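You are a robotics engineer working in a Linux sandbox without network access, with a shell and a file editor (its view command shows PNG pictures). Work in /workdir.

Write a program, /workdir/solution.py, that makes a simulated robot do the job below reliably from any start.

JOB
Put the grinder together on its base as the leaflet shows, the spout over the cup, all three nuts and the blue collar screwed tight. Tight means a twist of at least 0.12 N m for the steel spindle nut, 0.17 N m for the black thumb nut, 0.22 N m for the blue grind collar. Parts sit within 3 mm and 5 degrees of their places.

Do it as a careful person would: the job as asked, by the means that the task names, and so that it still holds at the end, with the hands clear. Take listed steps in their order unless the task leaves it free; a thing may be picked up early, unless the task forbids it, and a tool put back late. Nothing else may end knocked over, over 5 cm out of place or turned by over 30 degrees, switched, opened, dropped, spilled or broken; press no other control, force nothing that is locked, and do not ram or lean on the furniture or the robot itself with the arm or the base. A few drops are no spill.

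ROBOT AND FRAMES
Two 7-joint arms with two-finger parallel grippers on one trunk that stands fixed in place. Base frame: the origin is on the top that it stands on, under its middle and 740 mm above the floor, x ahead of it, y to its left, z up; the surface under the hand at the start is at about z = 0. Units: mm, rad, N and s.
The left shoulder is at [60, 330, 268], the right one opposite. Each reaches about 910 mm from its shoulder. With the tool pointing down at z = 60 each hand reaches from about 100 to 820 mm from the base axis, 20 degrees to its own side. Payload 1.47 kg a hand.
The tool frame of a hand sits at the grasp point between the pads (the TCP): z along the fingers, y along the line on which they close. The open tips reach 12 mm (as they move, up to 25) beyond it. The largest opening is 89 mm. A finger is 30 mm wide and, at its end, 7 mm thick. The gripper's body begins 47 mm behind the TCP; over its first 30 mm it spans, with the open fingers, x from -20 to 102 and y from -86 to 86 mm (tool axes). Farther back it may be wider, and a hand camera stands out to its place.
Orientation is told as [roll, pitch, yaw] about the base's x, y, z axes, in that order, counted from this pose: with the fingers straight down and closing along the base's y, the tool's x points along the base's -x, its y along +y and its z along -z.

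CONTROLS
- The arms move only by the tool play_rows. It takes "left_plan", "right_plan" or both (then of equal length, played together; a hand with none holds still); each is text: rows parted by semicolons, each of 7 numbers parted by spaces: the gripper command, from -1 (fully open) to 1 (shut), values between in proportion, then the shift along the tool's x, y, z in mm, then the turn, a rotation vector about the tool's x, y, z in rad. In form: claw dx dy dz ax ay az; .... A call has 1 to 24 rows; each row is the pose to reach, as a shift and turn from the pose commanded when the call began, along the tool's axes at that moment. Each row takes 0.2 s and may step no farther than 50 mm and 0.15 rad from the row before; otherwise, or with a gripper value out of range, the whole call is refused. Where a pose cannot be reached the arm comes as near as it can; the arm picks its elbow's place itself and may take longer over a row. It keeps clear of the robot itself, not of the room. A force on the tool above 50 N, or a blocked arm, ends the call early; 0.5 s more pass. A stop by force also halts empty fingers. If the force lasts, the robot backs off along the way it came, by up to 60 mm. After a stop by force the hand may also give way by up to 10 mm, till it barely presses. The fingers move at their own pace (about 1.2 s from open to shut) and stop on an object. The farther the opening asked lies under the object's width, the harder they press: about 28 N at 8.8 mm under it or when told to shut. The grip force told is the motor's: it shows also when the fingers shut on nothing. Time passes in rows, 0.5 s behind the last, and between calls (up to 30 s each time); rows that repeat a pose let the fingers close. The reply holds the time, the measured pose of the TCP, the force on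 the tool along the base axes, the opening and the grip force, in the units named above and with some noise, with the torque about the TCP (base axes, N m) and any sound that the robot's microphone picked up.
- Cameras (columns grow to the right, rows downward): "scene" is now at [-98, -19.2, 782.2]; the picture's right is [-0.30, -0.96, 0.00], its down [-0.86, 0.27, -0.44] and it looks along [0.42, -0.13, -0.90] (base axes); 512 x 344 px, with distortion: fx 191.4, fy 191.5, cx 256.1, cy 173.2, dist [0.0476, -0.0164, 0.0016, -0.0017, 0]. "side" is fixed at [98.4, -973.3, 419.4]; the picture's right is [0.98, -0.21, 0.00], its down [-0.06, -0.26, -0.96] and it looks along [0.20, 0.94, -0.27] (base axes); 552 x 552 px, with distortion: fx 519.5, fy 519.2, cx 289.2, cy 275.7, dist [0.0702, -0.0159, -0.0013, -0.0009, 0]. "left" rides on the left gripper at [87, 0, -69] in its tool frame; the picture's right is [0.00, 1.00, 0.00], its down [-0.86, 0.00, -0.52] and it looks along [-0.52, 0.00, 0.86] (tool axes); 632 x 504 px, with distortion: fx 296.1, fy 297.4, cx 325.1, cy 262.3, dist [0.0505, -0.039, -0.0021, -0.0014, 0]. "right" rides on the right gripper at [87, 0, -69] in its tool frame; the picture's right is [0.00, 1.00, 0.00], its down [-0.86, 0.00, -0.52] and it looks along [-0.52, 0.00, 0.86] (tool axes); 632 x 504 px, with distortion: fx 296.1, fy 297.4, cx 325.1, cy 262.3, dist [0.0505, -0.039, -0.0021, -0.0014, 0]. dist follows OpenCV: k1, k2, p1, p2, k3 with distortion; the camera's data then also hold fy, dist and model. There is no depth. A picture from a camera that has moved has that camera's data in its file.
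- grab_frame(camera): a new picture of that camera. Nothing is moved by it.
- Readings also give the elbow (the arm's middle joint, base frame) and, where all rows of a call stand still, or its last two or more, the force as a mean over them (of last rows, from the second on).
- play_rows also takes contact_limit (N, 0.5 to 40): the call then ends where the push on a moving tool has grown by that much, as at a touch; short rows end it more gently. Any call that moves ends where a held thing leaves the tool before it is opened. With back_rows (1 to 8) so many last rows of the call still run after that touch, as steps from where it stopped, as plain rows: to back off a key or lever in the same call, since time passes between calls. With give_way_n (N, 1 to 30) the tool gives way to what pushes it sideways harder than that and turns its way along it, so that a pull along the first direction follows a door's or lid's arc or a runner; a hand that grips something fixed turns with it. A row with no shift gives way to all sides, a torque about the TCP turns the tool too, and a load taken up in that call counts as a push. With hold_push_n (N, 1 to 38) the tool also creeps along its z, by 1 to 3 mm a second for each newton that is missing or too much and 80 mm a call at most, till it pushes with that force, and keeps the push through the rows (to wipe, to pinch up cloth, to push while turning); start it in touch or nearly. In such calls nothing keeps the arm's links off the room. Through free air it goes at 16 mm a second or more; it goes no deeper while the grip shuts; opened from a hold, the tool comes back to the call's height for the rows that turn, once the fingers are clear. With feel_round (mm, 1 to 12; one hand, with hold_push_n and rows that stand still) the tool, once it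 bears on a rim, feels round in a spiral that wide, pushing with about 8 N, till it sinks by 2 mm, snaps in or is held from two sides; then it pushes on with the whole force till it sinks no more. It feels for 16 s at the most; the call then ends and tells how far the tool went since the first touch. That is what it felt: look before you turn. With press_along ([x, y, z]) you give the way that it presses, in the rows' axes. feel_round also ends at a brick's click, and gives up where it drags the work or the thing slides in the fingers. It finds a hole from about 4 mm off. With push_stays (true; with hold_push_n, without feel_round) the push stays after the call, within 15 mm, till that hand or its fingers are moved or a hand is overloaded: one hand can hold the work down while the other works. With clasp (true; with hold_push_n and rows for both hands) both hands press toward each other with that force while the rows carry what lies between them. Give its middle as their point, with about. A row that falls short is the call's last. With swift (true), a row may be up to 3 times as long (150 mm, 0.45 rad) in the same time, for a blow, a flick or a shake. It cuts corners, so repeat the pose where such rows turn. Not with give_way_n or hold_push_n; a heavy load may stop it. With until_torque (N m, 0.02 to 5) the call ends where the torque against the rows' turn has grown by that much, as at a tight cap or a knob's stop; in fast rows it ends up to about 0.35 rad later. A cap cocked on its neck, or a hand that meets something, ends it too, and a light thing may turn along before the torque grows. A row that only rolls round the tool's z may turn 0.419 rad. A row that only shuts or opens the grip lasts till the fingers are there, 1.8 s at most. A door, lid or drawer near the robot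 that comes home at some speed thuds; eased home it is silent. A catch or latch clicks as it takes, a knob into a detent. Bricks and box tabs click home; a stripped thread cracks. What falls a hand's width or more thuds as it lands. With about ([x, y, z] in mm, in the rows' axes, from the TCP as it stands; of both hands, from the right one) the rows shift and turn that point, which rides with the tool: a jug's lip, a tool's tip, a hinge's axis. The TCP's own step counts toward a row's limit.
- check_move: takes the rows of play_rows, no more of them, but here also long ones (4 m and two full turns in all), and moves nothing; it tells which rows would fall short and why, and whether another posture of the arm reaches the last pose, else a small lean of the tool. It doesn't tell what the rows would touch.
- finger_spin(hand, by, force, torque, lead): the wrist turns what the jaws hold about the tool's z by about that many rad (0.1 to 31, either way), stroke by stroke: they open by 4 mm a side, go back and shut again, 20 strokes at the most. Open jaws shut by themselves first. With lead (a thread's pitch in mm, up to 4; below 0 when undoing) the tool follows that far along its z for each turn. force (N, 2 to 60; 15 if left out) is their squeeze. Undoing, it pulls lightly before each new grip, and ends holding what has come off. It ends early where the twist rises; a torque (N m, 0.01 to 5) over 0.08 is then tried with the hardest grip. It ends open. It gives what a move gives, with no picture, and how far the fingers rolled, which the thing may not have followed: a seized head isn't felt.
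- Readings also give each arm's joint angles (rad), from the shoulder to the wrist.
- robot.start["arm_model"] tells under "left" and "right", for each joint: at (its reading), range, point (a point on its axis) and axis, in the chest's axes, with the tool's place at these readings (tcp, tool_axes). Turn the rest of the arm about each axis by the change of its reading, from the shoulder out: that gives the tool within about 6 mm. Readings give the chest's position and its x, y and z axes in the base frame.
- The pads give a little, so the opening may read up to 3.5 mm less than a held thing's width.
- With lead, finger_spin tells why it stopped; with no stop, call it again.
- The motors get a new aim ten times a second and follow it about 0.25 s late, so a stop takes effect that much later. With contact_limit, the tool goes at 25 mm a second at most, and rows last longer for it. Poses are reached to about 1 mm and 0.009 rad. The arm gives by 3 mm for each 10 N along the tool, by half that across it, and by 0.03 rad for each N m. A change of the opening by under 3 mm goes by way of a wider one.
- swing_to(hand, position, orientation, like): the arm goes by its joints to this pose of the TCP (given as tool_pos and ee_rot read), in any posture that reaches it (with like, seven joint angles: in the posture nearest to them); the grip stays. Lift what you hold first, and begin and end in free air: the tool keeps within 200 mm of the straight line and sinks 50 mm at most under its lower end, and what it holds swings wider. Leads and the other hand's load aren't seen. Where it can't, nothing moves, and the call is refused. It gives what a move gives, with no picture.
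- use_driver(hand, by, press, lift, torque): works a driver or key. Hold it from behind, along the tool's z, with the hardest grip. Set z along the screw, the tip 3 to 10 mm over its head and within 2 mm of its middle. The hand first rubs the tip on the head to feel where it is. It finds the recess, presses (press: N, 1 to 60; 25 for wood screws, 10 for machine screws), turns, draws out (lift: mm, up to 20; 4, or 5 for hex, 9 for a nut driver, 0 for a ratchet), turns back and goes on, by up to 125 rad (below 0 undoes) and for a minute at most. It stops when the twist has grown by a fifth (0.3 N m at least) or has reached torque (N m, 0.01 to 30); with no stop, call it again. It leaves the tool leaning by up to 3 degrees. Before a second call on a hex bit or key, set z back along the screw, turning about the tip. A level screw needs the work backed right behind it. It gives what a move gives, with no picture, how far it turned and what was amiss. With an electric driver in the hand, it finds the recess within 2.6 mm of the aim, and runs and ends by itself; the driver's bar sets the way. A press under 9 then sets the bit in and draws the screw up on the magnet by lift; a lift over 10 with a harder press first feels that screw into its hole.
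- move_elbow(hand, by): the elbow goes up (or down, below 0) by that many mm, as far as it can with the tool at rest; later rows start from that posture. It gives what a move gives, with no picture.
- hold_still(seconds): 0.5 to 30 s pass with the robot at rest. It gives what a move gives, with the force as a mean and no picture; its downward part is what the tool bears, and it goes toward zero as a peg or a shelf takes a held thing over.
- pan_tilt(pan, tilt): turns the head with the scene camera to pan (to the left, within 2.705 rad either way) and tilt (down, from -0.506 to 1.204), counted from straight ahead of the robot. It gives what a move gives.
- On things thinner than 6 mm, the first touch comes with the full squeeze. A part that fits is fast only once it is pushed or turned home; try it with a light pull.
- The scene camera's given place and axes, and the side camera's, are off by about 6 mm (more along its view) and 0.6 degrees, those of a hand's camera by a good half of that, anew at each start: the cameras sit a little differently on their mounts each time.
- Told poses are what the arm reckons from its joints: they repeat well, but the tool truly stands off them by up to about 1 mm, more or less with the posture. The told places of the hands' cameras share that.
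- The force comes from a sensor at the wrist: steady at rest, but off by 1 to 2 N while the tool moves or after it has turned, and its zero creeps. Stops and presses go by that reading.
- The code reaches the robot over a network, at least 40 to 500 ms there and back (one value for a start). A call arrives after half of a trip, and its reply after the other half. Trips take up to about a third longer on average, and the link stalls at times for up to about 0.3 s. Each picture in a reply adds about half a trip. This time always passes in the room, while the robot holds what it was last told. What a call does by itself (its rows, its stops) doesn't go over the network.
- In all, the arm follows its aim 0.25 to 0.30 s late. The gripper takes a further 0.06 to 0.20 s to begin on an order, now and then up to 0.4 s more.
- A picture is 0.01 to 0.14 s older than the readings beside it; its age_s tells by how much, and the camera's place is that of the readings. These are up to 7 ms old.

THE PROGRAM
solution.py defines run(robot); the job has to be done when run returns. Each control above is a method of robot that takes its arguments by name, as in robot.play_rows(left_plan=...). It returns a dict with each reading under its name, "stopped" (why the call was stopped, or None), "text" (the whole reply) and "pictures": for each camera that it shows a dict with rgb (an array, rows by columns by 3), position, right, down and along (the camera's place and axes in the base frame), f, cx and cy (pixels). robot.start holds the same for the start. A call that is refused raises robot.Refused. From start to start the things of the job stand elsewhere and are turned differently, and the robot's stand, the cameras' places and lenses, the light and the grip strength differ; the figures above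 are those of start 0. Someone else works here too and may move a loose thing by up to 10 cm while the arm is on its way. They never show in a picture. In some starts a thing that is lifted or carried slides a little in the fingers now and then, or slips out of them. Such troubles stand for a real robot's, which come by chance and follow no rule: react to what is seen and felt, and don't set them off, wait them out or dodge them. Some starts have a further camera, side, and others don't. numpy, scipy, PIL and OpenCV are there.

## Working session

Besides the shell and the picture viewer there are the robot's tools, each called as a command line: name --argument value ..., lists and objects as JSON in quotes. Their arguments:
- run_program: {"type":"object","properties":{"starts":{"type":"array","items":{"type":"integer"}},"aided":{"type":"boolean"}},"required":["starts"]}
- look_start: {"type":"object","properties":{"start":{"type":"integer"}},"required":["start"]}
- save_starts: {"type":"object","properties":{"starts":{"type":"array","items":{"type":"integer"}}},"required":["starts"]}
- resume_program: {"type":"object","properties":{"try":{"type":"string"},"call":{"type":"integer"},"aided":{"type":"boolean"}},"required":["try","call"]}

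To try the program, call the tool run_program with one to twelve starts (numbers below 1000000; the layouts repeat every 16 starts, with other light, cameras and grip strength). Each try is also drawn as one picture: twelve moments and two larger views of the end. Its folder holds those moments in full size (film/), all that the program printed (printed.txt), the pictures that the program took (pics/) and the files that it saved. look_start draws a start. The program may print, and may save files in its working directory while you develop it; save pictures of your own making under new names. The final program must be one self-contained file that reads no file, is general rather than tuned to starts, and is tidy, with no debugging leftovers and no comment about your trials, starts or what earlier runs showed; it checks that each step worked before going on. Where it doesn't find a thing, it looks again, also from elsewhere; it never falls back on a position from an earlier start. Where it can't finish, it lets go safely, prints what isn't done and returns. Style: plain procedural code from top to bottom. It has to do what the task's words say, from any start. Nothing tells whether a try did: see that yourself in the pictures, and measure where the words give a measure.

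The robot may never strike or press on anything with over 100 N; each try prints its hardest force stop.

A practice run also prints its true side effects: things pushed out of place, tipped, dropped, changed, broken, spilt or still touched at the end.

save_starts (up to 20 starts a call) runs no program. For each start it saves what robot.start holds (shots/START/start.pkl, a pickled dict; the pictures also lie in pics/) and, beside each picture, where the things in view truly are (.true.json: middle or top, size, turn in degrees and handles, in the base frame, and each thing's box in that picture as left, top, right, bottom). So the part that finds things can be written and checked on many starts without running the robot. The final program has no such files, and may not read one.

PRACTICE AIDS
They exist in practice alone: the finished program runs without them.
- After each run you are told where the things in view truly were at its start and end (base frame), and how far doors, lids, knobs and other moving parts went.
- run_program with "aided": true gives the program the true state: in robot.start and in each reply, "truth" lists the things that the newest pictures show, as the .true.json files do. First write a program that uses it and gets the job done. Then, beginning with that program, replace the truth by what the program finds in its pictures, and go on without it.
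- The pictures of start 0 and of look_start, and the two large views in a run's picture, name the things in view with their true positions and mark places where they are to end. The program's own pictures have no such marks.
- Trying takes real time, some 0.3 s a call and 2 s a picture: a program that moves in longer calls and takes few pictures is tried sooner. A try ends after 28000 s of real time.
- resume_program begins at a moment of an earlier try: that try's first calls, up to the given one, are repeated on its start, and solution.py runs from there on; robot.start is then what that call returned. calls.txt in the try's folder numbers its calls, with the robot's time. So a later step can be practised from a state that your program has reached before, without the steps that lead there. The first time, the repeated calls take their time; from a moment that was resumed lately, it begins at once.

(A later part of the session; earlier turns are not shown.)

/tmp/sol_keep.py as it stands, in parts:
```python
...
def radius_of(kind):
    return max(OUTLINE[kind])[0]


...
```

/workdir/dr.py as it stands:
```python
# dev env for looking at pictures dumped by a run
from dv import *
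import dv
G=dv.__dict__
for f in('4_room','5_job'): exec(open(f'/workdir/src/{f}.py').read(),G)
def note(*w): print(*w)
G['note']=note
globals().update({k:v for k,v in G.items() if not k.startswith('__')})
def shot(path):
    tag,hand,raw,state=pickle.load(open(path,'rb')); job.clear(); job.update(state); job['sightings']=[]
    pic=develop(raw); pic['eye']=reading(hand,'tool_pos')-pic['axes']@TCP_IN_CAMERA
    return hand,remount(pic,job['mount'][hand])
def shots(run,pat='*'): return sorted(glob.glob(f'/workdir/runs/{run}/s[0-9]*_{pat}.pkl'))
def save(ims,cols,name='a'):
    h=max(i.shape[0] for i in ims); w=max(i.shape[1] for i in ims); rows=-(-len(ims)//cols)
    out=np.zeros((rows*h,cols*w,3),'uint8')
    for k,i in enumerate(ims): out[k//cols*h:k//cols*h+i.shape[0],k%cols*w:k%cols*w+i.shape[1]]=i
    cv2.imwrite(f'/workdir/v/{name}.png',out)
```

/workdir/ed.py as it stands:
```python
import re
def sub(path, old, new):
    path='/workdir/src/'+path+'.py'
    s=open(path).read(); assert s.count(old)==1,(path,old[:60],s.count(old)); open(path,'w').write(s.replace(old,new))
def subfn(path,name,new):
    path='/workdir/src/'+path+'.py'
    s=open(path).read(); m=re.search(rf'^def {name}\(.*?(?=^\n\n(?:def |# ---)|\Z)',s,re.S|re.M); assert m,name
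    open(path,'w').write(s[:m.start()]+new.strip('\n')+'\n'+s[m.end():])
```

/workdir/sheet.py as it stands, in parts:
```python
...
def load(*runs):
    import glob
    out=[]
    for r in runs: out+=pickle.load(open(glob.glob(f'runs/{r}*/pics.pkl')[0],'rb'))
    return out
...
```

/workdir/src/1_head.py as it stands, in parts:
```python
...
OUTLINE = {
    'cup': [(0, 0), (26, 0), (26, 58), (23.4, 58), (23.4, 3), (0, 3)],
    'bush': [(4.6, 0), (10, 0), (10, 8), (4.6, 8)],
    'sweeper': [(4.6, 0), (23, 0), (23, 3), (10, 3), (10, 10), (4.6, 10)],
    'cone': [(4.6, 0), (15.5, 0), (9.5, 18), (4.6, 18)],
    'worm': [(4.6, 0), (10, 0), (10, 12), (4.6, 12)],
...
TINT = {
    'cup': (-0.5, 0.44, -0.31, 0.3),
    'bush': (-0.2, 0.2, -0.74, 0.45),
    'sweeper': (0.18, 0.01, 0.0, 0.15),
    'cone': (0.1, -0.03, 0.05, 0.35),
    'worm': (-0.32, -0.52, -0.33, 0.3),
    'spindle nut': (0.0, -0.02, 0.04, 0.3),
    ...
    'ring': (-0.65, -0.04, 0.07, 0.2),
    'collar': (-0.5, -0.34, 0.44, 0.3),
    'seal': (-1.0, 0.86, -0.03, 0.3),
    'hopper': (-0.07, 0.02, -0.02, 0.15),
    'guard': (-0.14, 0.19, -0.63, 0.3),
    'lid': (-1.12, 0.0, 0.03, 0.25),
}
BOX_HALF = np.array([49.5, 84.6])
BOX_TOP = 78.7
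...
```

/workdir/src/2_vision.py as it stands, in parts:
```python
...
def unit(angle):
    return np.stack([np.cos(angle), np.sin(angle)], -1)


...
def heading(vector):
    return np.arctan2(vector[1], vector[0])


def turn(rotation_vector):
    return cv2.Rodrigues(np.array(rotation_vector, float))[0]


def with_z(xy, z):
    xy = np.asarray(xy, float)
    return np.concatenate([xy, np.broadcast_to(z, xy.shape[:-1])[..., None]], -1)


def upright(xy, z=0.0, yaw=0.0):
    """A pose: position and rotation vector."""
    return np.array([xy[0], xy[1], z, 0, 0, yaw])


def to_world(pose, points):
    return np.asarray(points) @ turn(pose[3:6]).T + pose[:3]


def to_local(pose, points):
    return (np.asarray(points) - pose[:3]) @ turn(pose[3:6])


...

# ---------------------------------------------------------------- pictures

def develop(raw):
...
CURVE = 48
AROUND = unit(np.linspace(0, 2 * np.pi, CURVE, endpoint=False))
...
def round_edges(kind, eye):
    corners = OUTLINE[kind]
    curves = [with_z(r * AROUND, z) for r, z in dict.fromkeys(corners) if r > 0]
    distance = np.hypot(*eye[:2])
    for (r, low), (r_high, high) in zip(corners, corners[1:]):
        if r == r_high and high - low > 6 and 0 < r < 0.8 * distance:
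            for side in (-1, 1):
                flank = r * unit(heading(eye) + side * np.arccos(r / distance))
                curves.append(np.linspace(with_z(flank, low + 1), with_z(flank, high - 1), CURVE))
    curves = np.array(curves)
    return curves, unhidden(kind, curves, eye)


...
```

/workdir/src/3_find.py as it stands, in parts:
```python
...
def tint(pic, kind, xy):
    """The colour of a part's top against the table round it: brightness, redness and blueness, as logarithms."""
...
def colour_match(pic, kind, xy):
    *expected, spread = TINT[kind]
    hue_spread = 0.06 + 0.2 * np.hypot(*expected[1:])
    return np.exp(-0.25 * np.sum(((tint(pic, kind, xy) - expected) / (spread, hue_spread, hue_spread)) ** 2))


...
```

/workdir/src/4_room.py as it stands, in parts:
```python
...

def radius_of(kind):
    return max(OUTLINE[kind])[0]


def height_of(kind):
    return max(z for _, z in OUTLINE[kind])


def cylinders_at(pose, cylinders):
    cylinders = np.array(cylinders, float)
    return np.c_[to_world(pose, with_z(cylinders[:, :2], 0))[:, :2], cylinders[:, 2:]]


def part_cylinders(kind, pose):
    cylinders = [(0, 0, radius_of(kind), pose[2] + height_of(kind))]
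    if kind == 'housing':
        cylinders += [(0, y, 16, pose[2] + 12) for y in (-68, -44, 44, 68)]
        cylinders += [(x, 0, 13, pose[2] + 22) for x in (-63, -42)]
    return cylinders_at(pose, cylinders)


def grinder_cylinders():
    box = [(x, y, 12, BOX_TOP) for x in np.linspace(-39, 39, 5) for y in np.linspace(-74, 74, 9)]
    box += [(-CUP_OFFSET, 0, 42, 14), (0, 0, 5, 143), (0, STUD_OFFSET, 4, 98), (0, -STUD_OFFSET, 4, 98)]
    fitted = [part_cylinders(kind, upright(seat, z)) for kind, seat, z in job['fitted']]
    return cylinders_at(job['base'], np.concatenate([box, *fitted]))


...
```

```bash
cd /workdir; cat t_tint.py; cat t_lay.py; cat dv.py; cat t_find2.py; cat tru.py
```

```text
from dr import *
import collections
R=collections.defaultdict(list)
for run in glob.glob('runs/01[47]_*'):
  run=os.path.basename(run); S=shots(run)
  for p,n in zip(S,S[1:]):
    if '_close_' not in p: continue
    kind=os.path.basename(p)[11:-4].replace('_',' ')
    if '_low_' not in n and kind!='guard': continue
    hand,pic=shot(p); c=pic['eye'][:2]-30*unit(stance_now(hand)[3]); cells=grid(c,12,1.); ev=ring_evidence(pic,grid(c,60,1.),[kind])[kind][48:-48,48:-48]
    if ev.max()<.35: continue
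    pose,q=fit_part([pic],kind,upright(cells.reshape(-1,2)[ev.argmax()]),[2,2,0,0,0,0])
    R[kind].append([*tint(pic,kind,pose[:2]),colour_match(pic,kind,pose[:2])])
for k,v in R.items(): v=np.array(v); print(k.ljust(12),len(v),np.array(TINT[k]),v.mean(0),v.std(0),v[:,3].min().round(2))
from dv import *
BASE={s:(350,-100,0) for s in range(16)}
BASE.update({2:(389,177,-45),4:(389,-177,45),3:(350,200,0),9:(350,150,0),10:(350,0,0),11:(350,-200,0),12:(300,-50,0),14:(350,-200,0)})
if __name__=='__main__':
  im=np.full((1000,1500,3),255,'uint8'); 
  for s in range(16):
    x,y,a=BASE[s]; b=upright((x,y),0,np.radians(a))
    for t in truth(s):
        if t['name'] not in KIND: continue
        p=tpose(t); u,v,_=to_local(b,p[:3])
        col=(0,0,255) if s in(2,4) else (0,0,0)
        cv2.putText(im,KIND[t['name']][:2]+str(s),(int(750-v*1.3)-10,int(450-u*1.3)+3),0,.38,col)
  cv2.rectangle(im,(int(750-85*1.3),int(450-50*1.3)),(int(750+85*1.3),int(450+50*1.3)),(255,0,0))
  for k in range(-500,501,100):
    cv2.putText(im,str(k),(int(750-k*1.3),12),0,.4,(255,0,0)); cv2.putText(im,str(k),(2,int(450-k*1.3)),0,.4,(255,0,0))
  cv2.imwrite('v/a.png',im)
  # nearest neighbour gaps
  RAD={k:max(r for r,z in v) for k,v in OUTLINE.items()}
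  for s in range(16):
    T=[(KIND[t['name']],tpose(t)) for t in truth(s) if t['name'] in KIND]
    g=sorted((round(np.linalg.norm(a[1][:2]-b[1][:2])-RAD[a[0]]-RAD[b[0]]),a[0],b[0]) for i,a in enumerate(T) for b in T[:i])
    r=sorted((round(min(np.linalg.norm(p[:2]-(60,330*k)) for k in(1,-1))),n) for n,p in T)
    print(s,g[:3],[x for x in r if x[0]<205],r[-1])
import glob,pickle,json,os,time
exec(open('/workdir/src/1_head.py').read()); exec(open('/workdir/src/2_vision.py').read())
for f in ('3_find',):
    if os.path.exists(f'/workdir/src/{f}.py'): exec(open(f'/workdir/src/{f}.py').read())
np.set_printoptions(precision=2,suppress=True,linewidth=220)
from vp import grid as tile
from sheet import load
from tru import truth
KIND={'copper grounds cup':'cup','brass bush':'bush','white sweeper wheel':'sweeper','cone burr':'cone','green feed worm':'worm','steel spindle nut':'spindle nut','burr housing':'housing','black thumb nut':'thumb nut','grey ring burr':'ring','blue grind collar':'collar','red throat seal':'seal','clear bean hopper':'hopper','yellow finger guard':'guard','black hopper lid':'lid'}
def tpose(t):
    c=np.array(t['centre'][:2],float); yaw=0
    if 'housing' in t['name']: yaw=np.radians(t['yaw']+90); c=c+22*unit(yaw)
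    return upright(c,0,wrap(yaw))
def overlay(pic,model,pose,size=300,pad=12,label=''):
    C,seen=model(to_local(pose,pic['eye'])); u=project(pic,to_world(pose,C))[seen]
    lo,hi=u.min(0)-pad,u.max(0)+pad; c=(lo+hi)/2; k=size/(hi-lo).max()
    A=np.array([[k,0,size/2-k*c[0]],[0,k,size/2-k*c[1]]]); im=cv2.warpAffine(pic['image'][...,::-1],A,(size,size),flags=cv2.INTER_CUBIC)
    im=(255*(im/255.)**.7).astype('uint8')
    for v in np.round(u*k+A[:,2]).astype(int):
        if 0<=v.min() and v.max()<size: im[v[1],v[0]]=(255,0,255)
    cv2.putText(im,label,(2,11),0,.4,(0,255,255)); return im
def bundle(x,views,prior,spans=(3,2,1.5,1.5,1.5),eps=None):
    """views(x) -> list of (pic, world curves, seen); prior: sigma for each number"""
    x=np.array(x,float); x0=x.copy(); prior=np.array(prior,float); free=np.flatnonzero(prior)
    for span in spans:
        V=views(x); U=[project(p,C) for p,C,s in V]; E=[nearest_edges(v[0],u,span) for v,u in zip(V,U)]; S=[v[2]&in_frame(v[0],u) for v,u in zip(V,U)]
        J=[]
        for i in free:
            y=x.copy(); y[i]+=prior[i]*.003
            J.append(np.concatenate([((project(p,C)-u)*e[0]).sum(-1)[s] if C.shape[:2]==u.shape[:2] else np.zeros(s.sum()) for (p,C,_),u,e,s in zip(views(y),U,E,S)])/.003)
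        J=np.array(J).T; off,cl,ln=[np.concatenate([e[k][s] for e,s in zip(E,S)]) for k in(1,2,3)]; miss=off; ch=(x-x0)[free]/prior[free]
        for sc in span*np.array([1,.6,.4,.3,.3]):
            W=J.T*(cl*ln/(1+(miss/sc)**2)**2); st=np.linalg.solve(W@J+np.eye(len(free)),W@off-ch); miss=off-J@st
        x[free]+=st*prior[free]
    return x,np.average(cl*np.exp(-(miss/.9)**2),weights=ln)
from dv import *
from t_find import dataset
from t_lay import BASE
import sys
OUT=[]; t0=time.time(); D=dataset()
for n,(s,c,raw) in enumerate(D):
    pic=develop(raw); S=sight_parts(pic,RINGS,pic['eye'][:2]+pic['axes'][:2,2]*150,420)
    T=[(KIND[t['name']],tpose(t)) for t in truth(s%16) if t['name'] in KIND]; x,y,a=BASE[s%16]; b=upright((x,y),0,np.radians(a))
    for m,k,p in S:
        d,kk,pp=min(((np.linalg.norm(p[:2]-q[:2]),kk,q) for kk,q in T),key=lambda x:x[0])
        OUT.append((n,s,k,m,kk if d<14 else ('near '+kk if d<45 else None),to_local(b,p[:3])[:2],wrap(p[5]-pp[5]),p))
print((time.time()-t0)/len(D))
pickle.dump(OUT,open('sight.pkl','wb'))
for k in RINGS:
    ok=[o for o in OUT if o[2]==k==o[4]]; bad=sorted((o for o in OUT if o[2]==k!=o[4]),key=lambda o:-o[3])
    print(f'{k:12s}',len(ok),np.percentile([o[3] for o in ok],[0,10,50,90]),'| wrong',[(round(o[3],2),o[4]) for o in bad if o[4]][:4],'| none',[(round(float(o[3]),2),o[0],*o[5].round().astype(int).tolist()) for o in bad if not o[4]][:3])
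print(np.degrees([o[6] for o in OUT if o[2]=='housing'==o[4]]).round())
import json,glob,pickle,sys
def truth(s):
    out={}
    for f in sorted(glob.glob(f'shots/{s}/pics/*.true.json')):
        for t in json.load(open(f))['things']:
            out[(t['name'],tuple(t['centre']))]=t
    return list(out.values())
if __name__=='__main__':
  for s in range(16):
    d=pickle.load(open(f'shots/{s}/start.pkl','rb'))
    print('---',s,list(d['pictures']),d['left_tool_pos'],d['right_tool_pos'],d['chest position'],d['head pan, tilt'])
    for t in sorted(truth(s),key=lambda t:t['name']):
        print('   ',t['name'],t['centre'],t['size'],t['yaw'],t['tilt'],{k:v for k,v in t.items() if k not in('name','centre','size','yaw','tilt','box','foot_top_z')})
```

```bash
cd /workdir; python3 t_lay.py | cut -c1-260; grep -n "STEP\|grip\|straighten" runs/017_start20/printed.txt | cut -c1-200 | tail; grep "right hand would" runs/017_start20/printed.txt | cut -c1-260 | head -8
```

```text
0 [(27, 'spindle nut', 'sweeper'), (38, 'thumb nut', 'cone'), (46, 'thumb nut', 'ring')] [(155, 'lid'), (167, 'hopper'), (175, 'thumb nut'), (182, 'guard'), (196, 'cone')] (480, 'collar')
1 [(41, 'ring', 'sweeper'), (47, 'collar', 'seal'), (48, 'hopper', 'bush')] [(118, 'spindle nut'), (139, 'worm'), (155, 'sweeper')] (459, 'cone')
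2 [(31, 'lid', 'bush'), (50, 'thumb nut', 'thumb nut'), (51, 'guard', 'cup')] [(151, 'lid'), (198, 'bush'), (199, 'sweeper')] (701, 'housing')
3 [(31, 'collar', 'hopper'), (35, 'thumb nut', 'ring'), (40, 'thumb nut', 'guard')] [(105, 'bush'), (125, 'seal'), (180, 'ring')] (430, 'housing')
4 [(35, 'thumb nut', 'bush'), (37, 'thumb nut', 'cup'), (44, 'thumb nut', 'guard')] [(135, 'cone'), (146, 'bush'), (185, 'thumb nut')] (608, 'worm')
5 [(33, 'collar', 'spindle nut'), (42, 'thumb nut', 'thumb nut'), (44, 'cone', 'bush')] [(119, 'sweeper'), (161, 'guard'), (170, 'thumb nut'), (204, 'worm')] (500, 'cup')
6 [(41, 'thumb nut', 'cup'), (49, 'worm', 'bush'), (51, 'sweeper', 'bush')] [(104, 'worm'), (131, 'ring'), (158, 'bush'), (166, 'sweeper')] (518, 'thumb nut')
7 [(27, 'collar', 'cone'), (52, 'guard', 'ring'), (54, 'collar', 'spindle nut')] [(145, 'lid'), (175, 'thumb nut'), (183, 'cup')] (488, 'sweeper')
8 [(31, 'cone', 'sweeper'), (37, 'thumb nut', 'cup'), (40, 'thumb nut', 'ring')] [(191, 'collar'), (202, 'cup')] (463, 'bush')
9 [(35, 'lid', 'worm'), (39, 'thumb nut', 'cup'), (43, 'spindle nut', 'bush')] [(162, 'cup'), (192, 'cone')] (509, 'collar')
10 [(44, 'thumb nut', 'cup'), (46, 'lid', 'sweeper'), (48, 'ring', 'bush')] [(123, 'thumb nut'), (160, 'cup'), (166, 'cone'), (190, 'spindle nut'), (194, 'guard'), (204, 'worm')] (424, 'seal')
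11 [(35, 'collar', 'ring'), (37, 'hopper', 'sweeper'), (44, 'spindle nut', 'worm')] [(176, 'hopper'), (192, 'bush'), (192, 'spindle nut')] (550, 'thumb nut')
12 [(34, 'collar', 'worm'), (39, 'thumb nut', 'cup'), (48, 'cone', 'bush')] [(114, 'guard'), (125, 'spindle nut'), (172, 'lid'), (191, 'seal')] (501, 'cone')
13 [(45, 'bush', 'cup'), (48, 'lid', 'worm'), (55, 'seal', 'cup')] [(137, 'hopper'), (154, 'ring')] (559, 'housing')
14 [(47, 'seal', 'ring'), (57, 'cone', 'sweeper'), (60, 'thumb nut', 'spindle nut')] [(73, 'bush'), (103, 'worm'), (186, 'spindle nut')] (499, 'housing')
15 [(28, 'hopper', 'worm'), (43, 'worm', 'bush'), (44, 'spindle nut', 'sweeper')] [(150, 'bush'), (176, 'lid'), (180, 'worm'), (190, 'cup'), (202, 'spindle nut')] (476, 'housing')
9:[83] STEP cup
10:[86]   grip cup right r 315 roll -0.6 tilt 0.0 room 22
17:[105]   straighten [ 0.19 -0.45  0.89  2.58  0.45  0.9   1.  ] [ 1.06 -0.3   0.03  2.59  0.02  0.86  1.33]
18:[105]   grip cup right r 348 roll -0.2 tilt 0.0 room 41
20:[108]   grip cup right r 333 roll -0.2 tilt 0.0 room 26
32:[135] STEP bush
45:[144]   straighten [ 0.6  -1.16 -0.65  2.31 -0.61  1.85  0.81] [-0.7  -0.74  0.    2.37  0.    1.52  0.  ]
[135]   check [ 125.58 -197.78   30.31    0.91   -0.3 ] right hand would fall short: row 14, 15, 16, 17 (row 14: the arm would meet the robot's body; short by 6.0 mm and 2.67 rad; another posture of the arm reaches the last pose)
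[135]   check [ 129.07 -196.53   31.03    0.11   -0.45] right hand would fall short: row 14, 15, 16 (row 14: the arm would meet the robot's body; short by 6.0 mm and 2.67 rad; another posture of the arm reaches the last pose)
[135]   check [ 125.41 -194.22   31.03    1.91   -0.45] right hand would fall short: row 14, 15, 16, 17 (row 14: the arm would meet the robot's body; short by 6.0 mm and 2.67 rad; another posture of the arm reaches the last pose)
[135]   check [ 126.49 -198.03   30.31    1.71   -0.3 ] right hand would fall short: row 14, 15, 16, 17 (row 14: the arm would meet the robot's body; short by 6.0 mm and 2.67 rad; another posture of the arm reaches the last pose)
[135]   check [ 125.3  -197.48   30.31    3.71    0.3 ] right hand would fall short: row 14, 15, 16, 17 (row 14: the arm would meet the robot's body; short by 6.0 mm and 2.67 rad; another posture of the arm reaches the last pose)
[135]   check [ 124.44 -193.2    31.12   -1.09    0.5 ] right hand would fall short: row 14, 15, 16, 17 (row 14: the arm would meet the robot's body; short by 6.0 mm and 2.67 rad; another posture of the arm reaches the last pose)
[135]   check [ 130.35 -196.15   31.12    3.31    0.5 ] right hand would fall short: row 14, 15, 16, 17 (row 14: the arm would meet the robot's body; short by 6.0 mm and 2.67 rad; another posture of the arm reaches the last pose)
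[135]   check [ 126.42 -198.03   30.31   -1.49    0.3 ] right hand would fall short: row 14, 15, 16, 17 (row 14: the arm would meet the robot's body; short by 6.0 mm and 2.67 rad; another posture of the arm reaches the last pose)
```

```bash
cd /workdir; for f in runs/01[2-7]_*/printed.txt; do n=$(grep -c "STEP" $f); l=$(grep -n "LOST\|SLID\|slip\|left the\|no longer" $f | cut -c1-150 | tr '\n' '|'); echo "$f steps=$n $l"; done; grep -h "slid " runs/017_start{16,20,26,28,17,23,24,19,31,22,30}/printed.txt | awk '{print $3}' | sort -n | uniq -c | tr '\n' ' '
```

```text
runs/012_start14/printed.txt steps=0 
runs/012_start2/printed.txt steps=0 
runs/012_start3/printed.txt steps=0 
runs/012_start4/printed.txt steps=0 
runs/013_start0/printed.txt steps=1 17:[116]   SLID|27:[145]   SLID|37:[173]   SLID|47:[202]   SLID|57:[229]   SLID|66:[255]   SLID|
runs/013_start1/printed.txt steps=1 17:[124]   SLID|27:[156]   SLID|36:[185]   SLID|45:[214]   SLID|54:[242]   SLID|62:[271]   SLID|
runs/013_start2/printed.txt steps=1 16:[97]   SLID|25:[120]   SLID|34:[144]   SLID|42:[167]   SLID|51:[191]   SLID|60:[215]   SLID|
runs/013_start5/printed.txt steps=1 17:[109]   SLID|27:[137]   SLID|36:[161]   SLID|45:[185]   SLID|53:[209]   SLID|62:[234]   SLID|
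runs/014_start0/printed.txt steps=1 15:[112]   stop play_rows stopped in row 8 (left hand): the held thing left the tool; the commanded pose is now the measured one|17:[112]   LOST on the way [268.91  79.68  82.     0.     0.    -0.45]|
runs/014_start1/printed.txt steps=6 
runs/014_start2/printed.txt steps=6 35:[125]   SLID|44:[145]   SLID|52:[161]   SLID|
runs/014_start3/printed.txt steps=8 
runs/014_start5/printed.txt steps=5 31:[145]   SLID|
runs/014_start6/printed.txt steps=3 46:[182]   SLID|53:[201]   stop play_rows stopped in row 8 (right hand): the held thing left the tool; the commanded pose is now the measured one|55:[201]   LOST on the way [256.11 -78.97 127.1    0.     0.    -0.41]|
runs/015_start2/printed.txt steps=0 
runs/016_start2/printed.txt steps=0 
runs/017_start16/printed.txt steps=1 15:[134]   stop play_rows stopped in row 12 (left hand): the held thing left the tool; the commanded pose is now the measured one|17:[134]   LOST on the way [303.23  37.8   92.     0.     0.    -1.  ]|
runs/017_start17/printed.txt steps=14 
runs/017_start18/printed.txt steps=2 
runs/017_start19/printed.txt steps=15 
runs/017_start20/printed.txt steps=2 14:[100]   stop play_rows stopped in row 13 (right hand): the held thing left the tool; the commanded pose is now the measured one|16:[100]   LOST on the way [219.29 -20.28  81.7    0.     0.    -1.07]|
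runs/017_start22/printed.txt steps=5 
runs/017_start23/printed.txt steps=14 124:[508]   SLID|
runs/017_start24/printed.txt steps=14 
runs/017_start26/printed.txt steps=4 14:[110]   stop play_rows stopped in row 8 (left hand): the held thing left the tool; the commanded pose is now the measured one|81:[289]   LOST on the way [292.4   -0.58 189.     0.     0.    -0.39]|
runs/017_start28/printed.txt steps=4 66:[243]   stop play_rows stopped in row 7 (right hand): the held thing left the tool; the commanded pose is now the measured one|68:[243]   LOST on the way [363.73 -14.13 121.11   0.     0.    -0.34]|
runs/017_start30/printed.txt steps=2 
runs/017_start31/printed.txt steps=15 
      1 -0.75       3 -0.5      18 -0.25     131 0.0      30 0.25       1 0.5       1 2.5       2 6.25       1 19.25 
```

```bash
cd /workdir; cp -r src src_bak_0430; time python3 t_tint.py; python3 - <<'E'
import json,glob
print(json.load(open(sorted(glob.glob('shots/0/pics/*scene.true.json'))[0]))['things'][:3])
E
```

```text
cup          21 [-0.5   0.44 -0.31  0.3 ] [-0.47  0.43 -0.37  0.89] [0.08 0.1  0.09 0.19] 0.07
bush         23 [-0.2   0.2  -0.74  0.45] [-0.35  0.22 -0.89  0.64] [0.12 0.07 0.29 0.2 ] 0.02
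cone         10 [ 0.1  -0.03  0.05  0.35] [-0.01 -0.01  0.04  0.95] [0.05 0.01 0.01 0.03] 0.9
worm         5 [-0.32 -0.52 -0.33  0.3 ] [-0.29 -0.57 -0.36  0.97] [0.03 0.01 0.01 0.  ] 0.97
spindle nut  7 [ 0.   -0.02  0.04  0.3 ] [-0.08 -0.02  0.04  0.97] [0.03 0.01 0.01 0.01] 0.95
housing      7 [ 0.08 -0.03  0.05  0.25] [ 0.03 -0.03  0.05  0.97] [0.04 0.01 0.01 0.02] 0.95
sweeper      8 [0.18 0.01 0.   0.15] [ 0.14  0.   -0.    0.97] [0.02 0.   0.   0.02] 0.92
thumb nut    9 [-0.96 -0.01  0.04  0.25] [-0.97 -0.01  0.04  0.96] [0.09 0.01 0.01 0.05] 0.85
ring         4 [-0.65 -0.04  0.07  0.2 ] [-0.72 -0.05  0.08  0.95] [0.02 0.01 0.01 0.02] 0.92
collar       5 [-0.5  -0.34  0.44  0.3 ] [-0.53 -0.4   0.46  0.91] [0.02 0.03 0.07 0.04] 0.87
seal         5 [-1.    0.86 -0.03  0.3 ] [-1.07  0.95 -0.03  0.95] [0.02 0.02 0.01 0.01] 0.93
hopper       5 [-0.07  0.02 -0.02  0.15] [-0.1   0.02 -0.01  0.98] [0.03 0.   0.01 0.02] 0.94
guard        32 [-0.14  0.19 -0.63  0.3 ] [-0.1   0.21 -1.08  0.26] [0.01 0.   0.04 0.05] 0.17
lid          2 [-1.12  0.    0.03  0.25] [-1.08  0.    0.05  0.95] [0.   0.02 0.   0.  ] 0.95
[{'name': 'copper grounds cup', 'centre': [239.0, 116.0, 29.0], 'size': [52.0, 52.0, 58.0], 'yaw': 176.0, 'tilt': 0, 'foot_top_z': [0.0, 58.0], 'box': [192, 180, 209, 197]}, {'name': 'brass bush', 'centre': [524.0, -392.0, 4.0], 'size': [20.0, 20.0, 8.0], 'yaw': -79.0, 'tilt': 0, 'foot_top_z': [0.0, 8.0]}, {'name': 'white sweeper wheel', 'centre': [323.0, -269.0, 5.0], 'size': [46.0, 46.0, 10.0], 'yaw': -26.0, 'tilt': 0, 'foot_top_z': [0.0, 10.0], 'box': [275, 148, 285, 157]}]
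real	0m6.946s
user	0m6.394s
sys	0m0.257s
```

```bash
cd /workdir; cat > e1.py <<'E'
from ed import *
# ---- head
sub('1_head',"'cup': (-0.5, 0.44, -0.31, 0.3)","'cup': (-0.5, 0.44, -0.37, 0.3)")
sub('1_head',"'bush': (-0.2, 0.2, -0.74, 0.45)","'bush': (-0.3, 0.22, -1.0, 0.45)")
sub('1_head',"'cone': (0.1, -0.03, 0.05, 0.35)","'cone': (0.05, -0.02, 0.05, 0.35)")
sub('1_head',"'worm': (-0.32, -0.52, -0.33, 0.3)","'worm': (-0.3, -0.57, -0.36, 0.3)")
sub('1_head',"'collar': (-0.5, -0.34, 0.44, 0.3)","'collar': (-0.5, -0.39, 0.46, 0.3)")
sub('1_head',"'seal': (-1.0, 0.86, -0.03, 0.3)","'seal': (-1.0, 0.94, -0.03, 0.3)")
sub('1_head',"'guard': (-0.14, 0.19, -0.63, 0.3)","'guard': (-0.12, 0.21, -1.0, 0.3)")
sub('1_head',"BOX_HALF =","""# The leans, in degrees, at which a part that has fallen can come to rest. The small ones are alike either way up.
LEANS = {
    'cup': (90, 180), 'bush': (90,), 'sweeper': (180,), 'cone': (108, 180), 'worm': (90,), 'spindle nut': (90,),
    'housing': (90, 180), 'thumb nut': (90,), 'ring': (81.5, 180), 'collar': (90, 180), 'seal': (90, 180),
    'hopper': (68, 90, 180), 'guard': (132, 180), 'lid': (125, 180),
}
BOX_HALF =""")
# ---- vision
sub('2_vision','''    """A pose: position and rotation vector."""
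    return np.array([xy[0], xy[1], z, 0, 0, yaw])


def to_world(pose, points):
    return np.asarray(points) @ turn(pose[3:6]).T + pose[:3]


def to_local(pose, points):
    return (np.asarray(points) - pose[:3]) @ turn(pose[3:6])
''','''    """A pose is a thing's foot, its lean about x and about y, and then its yaw."""
    return np.array([xy[0], xy[1], z, 0, 0, yaw])


def axes_of(pose):
    return turn((0, 0, pose[5])) @ turn((pose[3], pose[4], 0))


def to_world(pose, points):
    return np.asarray(points) @ axes_of(pose).T + pose[:3]


def to_local(pose, points):
    return (np.asarray(points) - pose[:3]) @ axes_of(pose)
''')
sub('2_vision','''# ---------------------------------------------------------------- pictures
''','''def radius_of(kind):
    return max(OUTLINE[kind])[0]


def height_of(kind):
    return max(z for _, z in OUTLINE[kind])


def middle(kind, pose):
    return to_world(pose, (0, 0, height_of(kind) / 2))


def hull(kind, pose):
    """Points round the rims of a part."""
    rims = [with_z(r * AROUND[::3], z) for r, z in OUTLINE[kind] if r > 6]
    return to_world(pose, np.concatenate(rims))


def resting(kind, place, lean, yaw):
    """The pose of a part that rests at this lean with its middle over the place."""
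    pose = np.array([0, 0, 0, 0, lean, yaw], float)
    pose[:3] = place - with_z(middle(kind, pose)[:2], hull(kind, pose)[:, 2].min())
    return pose


# ---------------------------------------------------------------- pictures
''')
sub('2_vision','''        if r == r_high and high - low > 6 and 0 < r < 0.8 * distance:
            for side in (-1, 1):
                flank = r * unit(heading(eye) + side * np.arccos(r / distance))
                curves.append(np.linspace(with_z(flank, low + 1), with_z(flank, high - 1), CURVE))
''','''        if high - low > 6 and r > 0:
            grazing = (r + (r_high - r) * (eye[2] - low) / (high - low)) / (distance + 1e-6)
            for side in (-1, 1) if abs(grazing) < 0.8 else ():
                way = unit(heading(eye) + side * np.arccos(grazing))
                curves.append(np.linspace(with_z(r * way, low + 1), with_z(r_high * way, high - 1), CURVE))
''')
# ---- find
sub('3_find','''    *expected, spread = TINT[kind]
    hue_spread = 0.06 + 0.2 * np.hypot(*expected[1:])
    return np.exp(-0.25 * np.sum(((tint(pic, kind, xy) - expected) / (spread, hue_spread, hue_spread)) ** 2))
''','''    """How like the part's the colour is. From afar it is paler, being blended with the table's."""
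    brightness, *hue, spread = TINT[kind]
    seen = tint(pic, kind, xy)
    hue = np.array(hue) * np.clip(seen[1:] @ hue / np.dot(hue, hue), 0.65, 1.2)
    misses = np.r_[(seen[0] - brightness) / spread, (seen[1:] - hue) / (0.06 + 0.18 * np.linalg.norm(hue))]
    return np.exp(-0.25 * misses @ misses)
''')
# ---- room
sub('4_room','''def radius_of(kind):
    return max(OUTLINE[kind])[0]


def height_of(kind):
    return max(z for _, z in OUTLINE[kind])


''','')
subfn('4_room','part_cylinders','''
def part_cylinders(kind, pose):
    points, centre = hull(kind, pose), middle(kind, pose)[:2]
    cylinders = [(*centre, np.linalg.norm(points[:, :2] - centre, axis=1).max(), points[:, 2].max())]
    if kind == 'housing':
        cylinders += [(*to_world(pose, (0, y, 3)) + (0, 0, 9), 16) for y in (-68, -44, 44, 68)]
    return np.array(cylinders)
''')
E
echo
```

```text
(no output)
```

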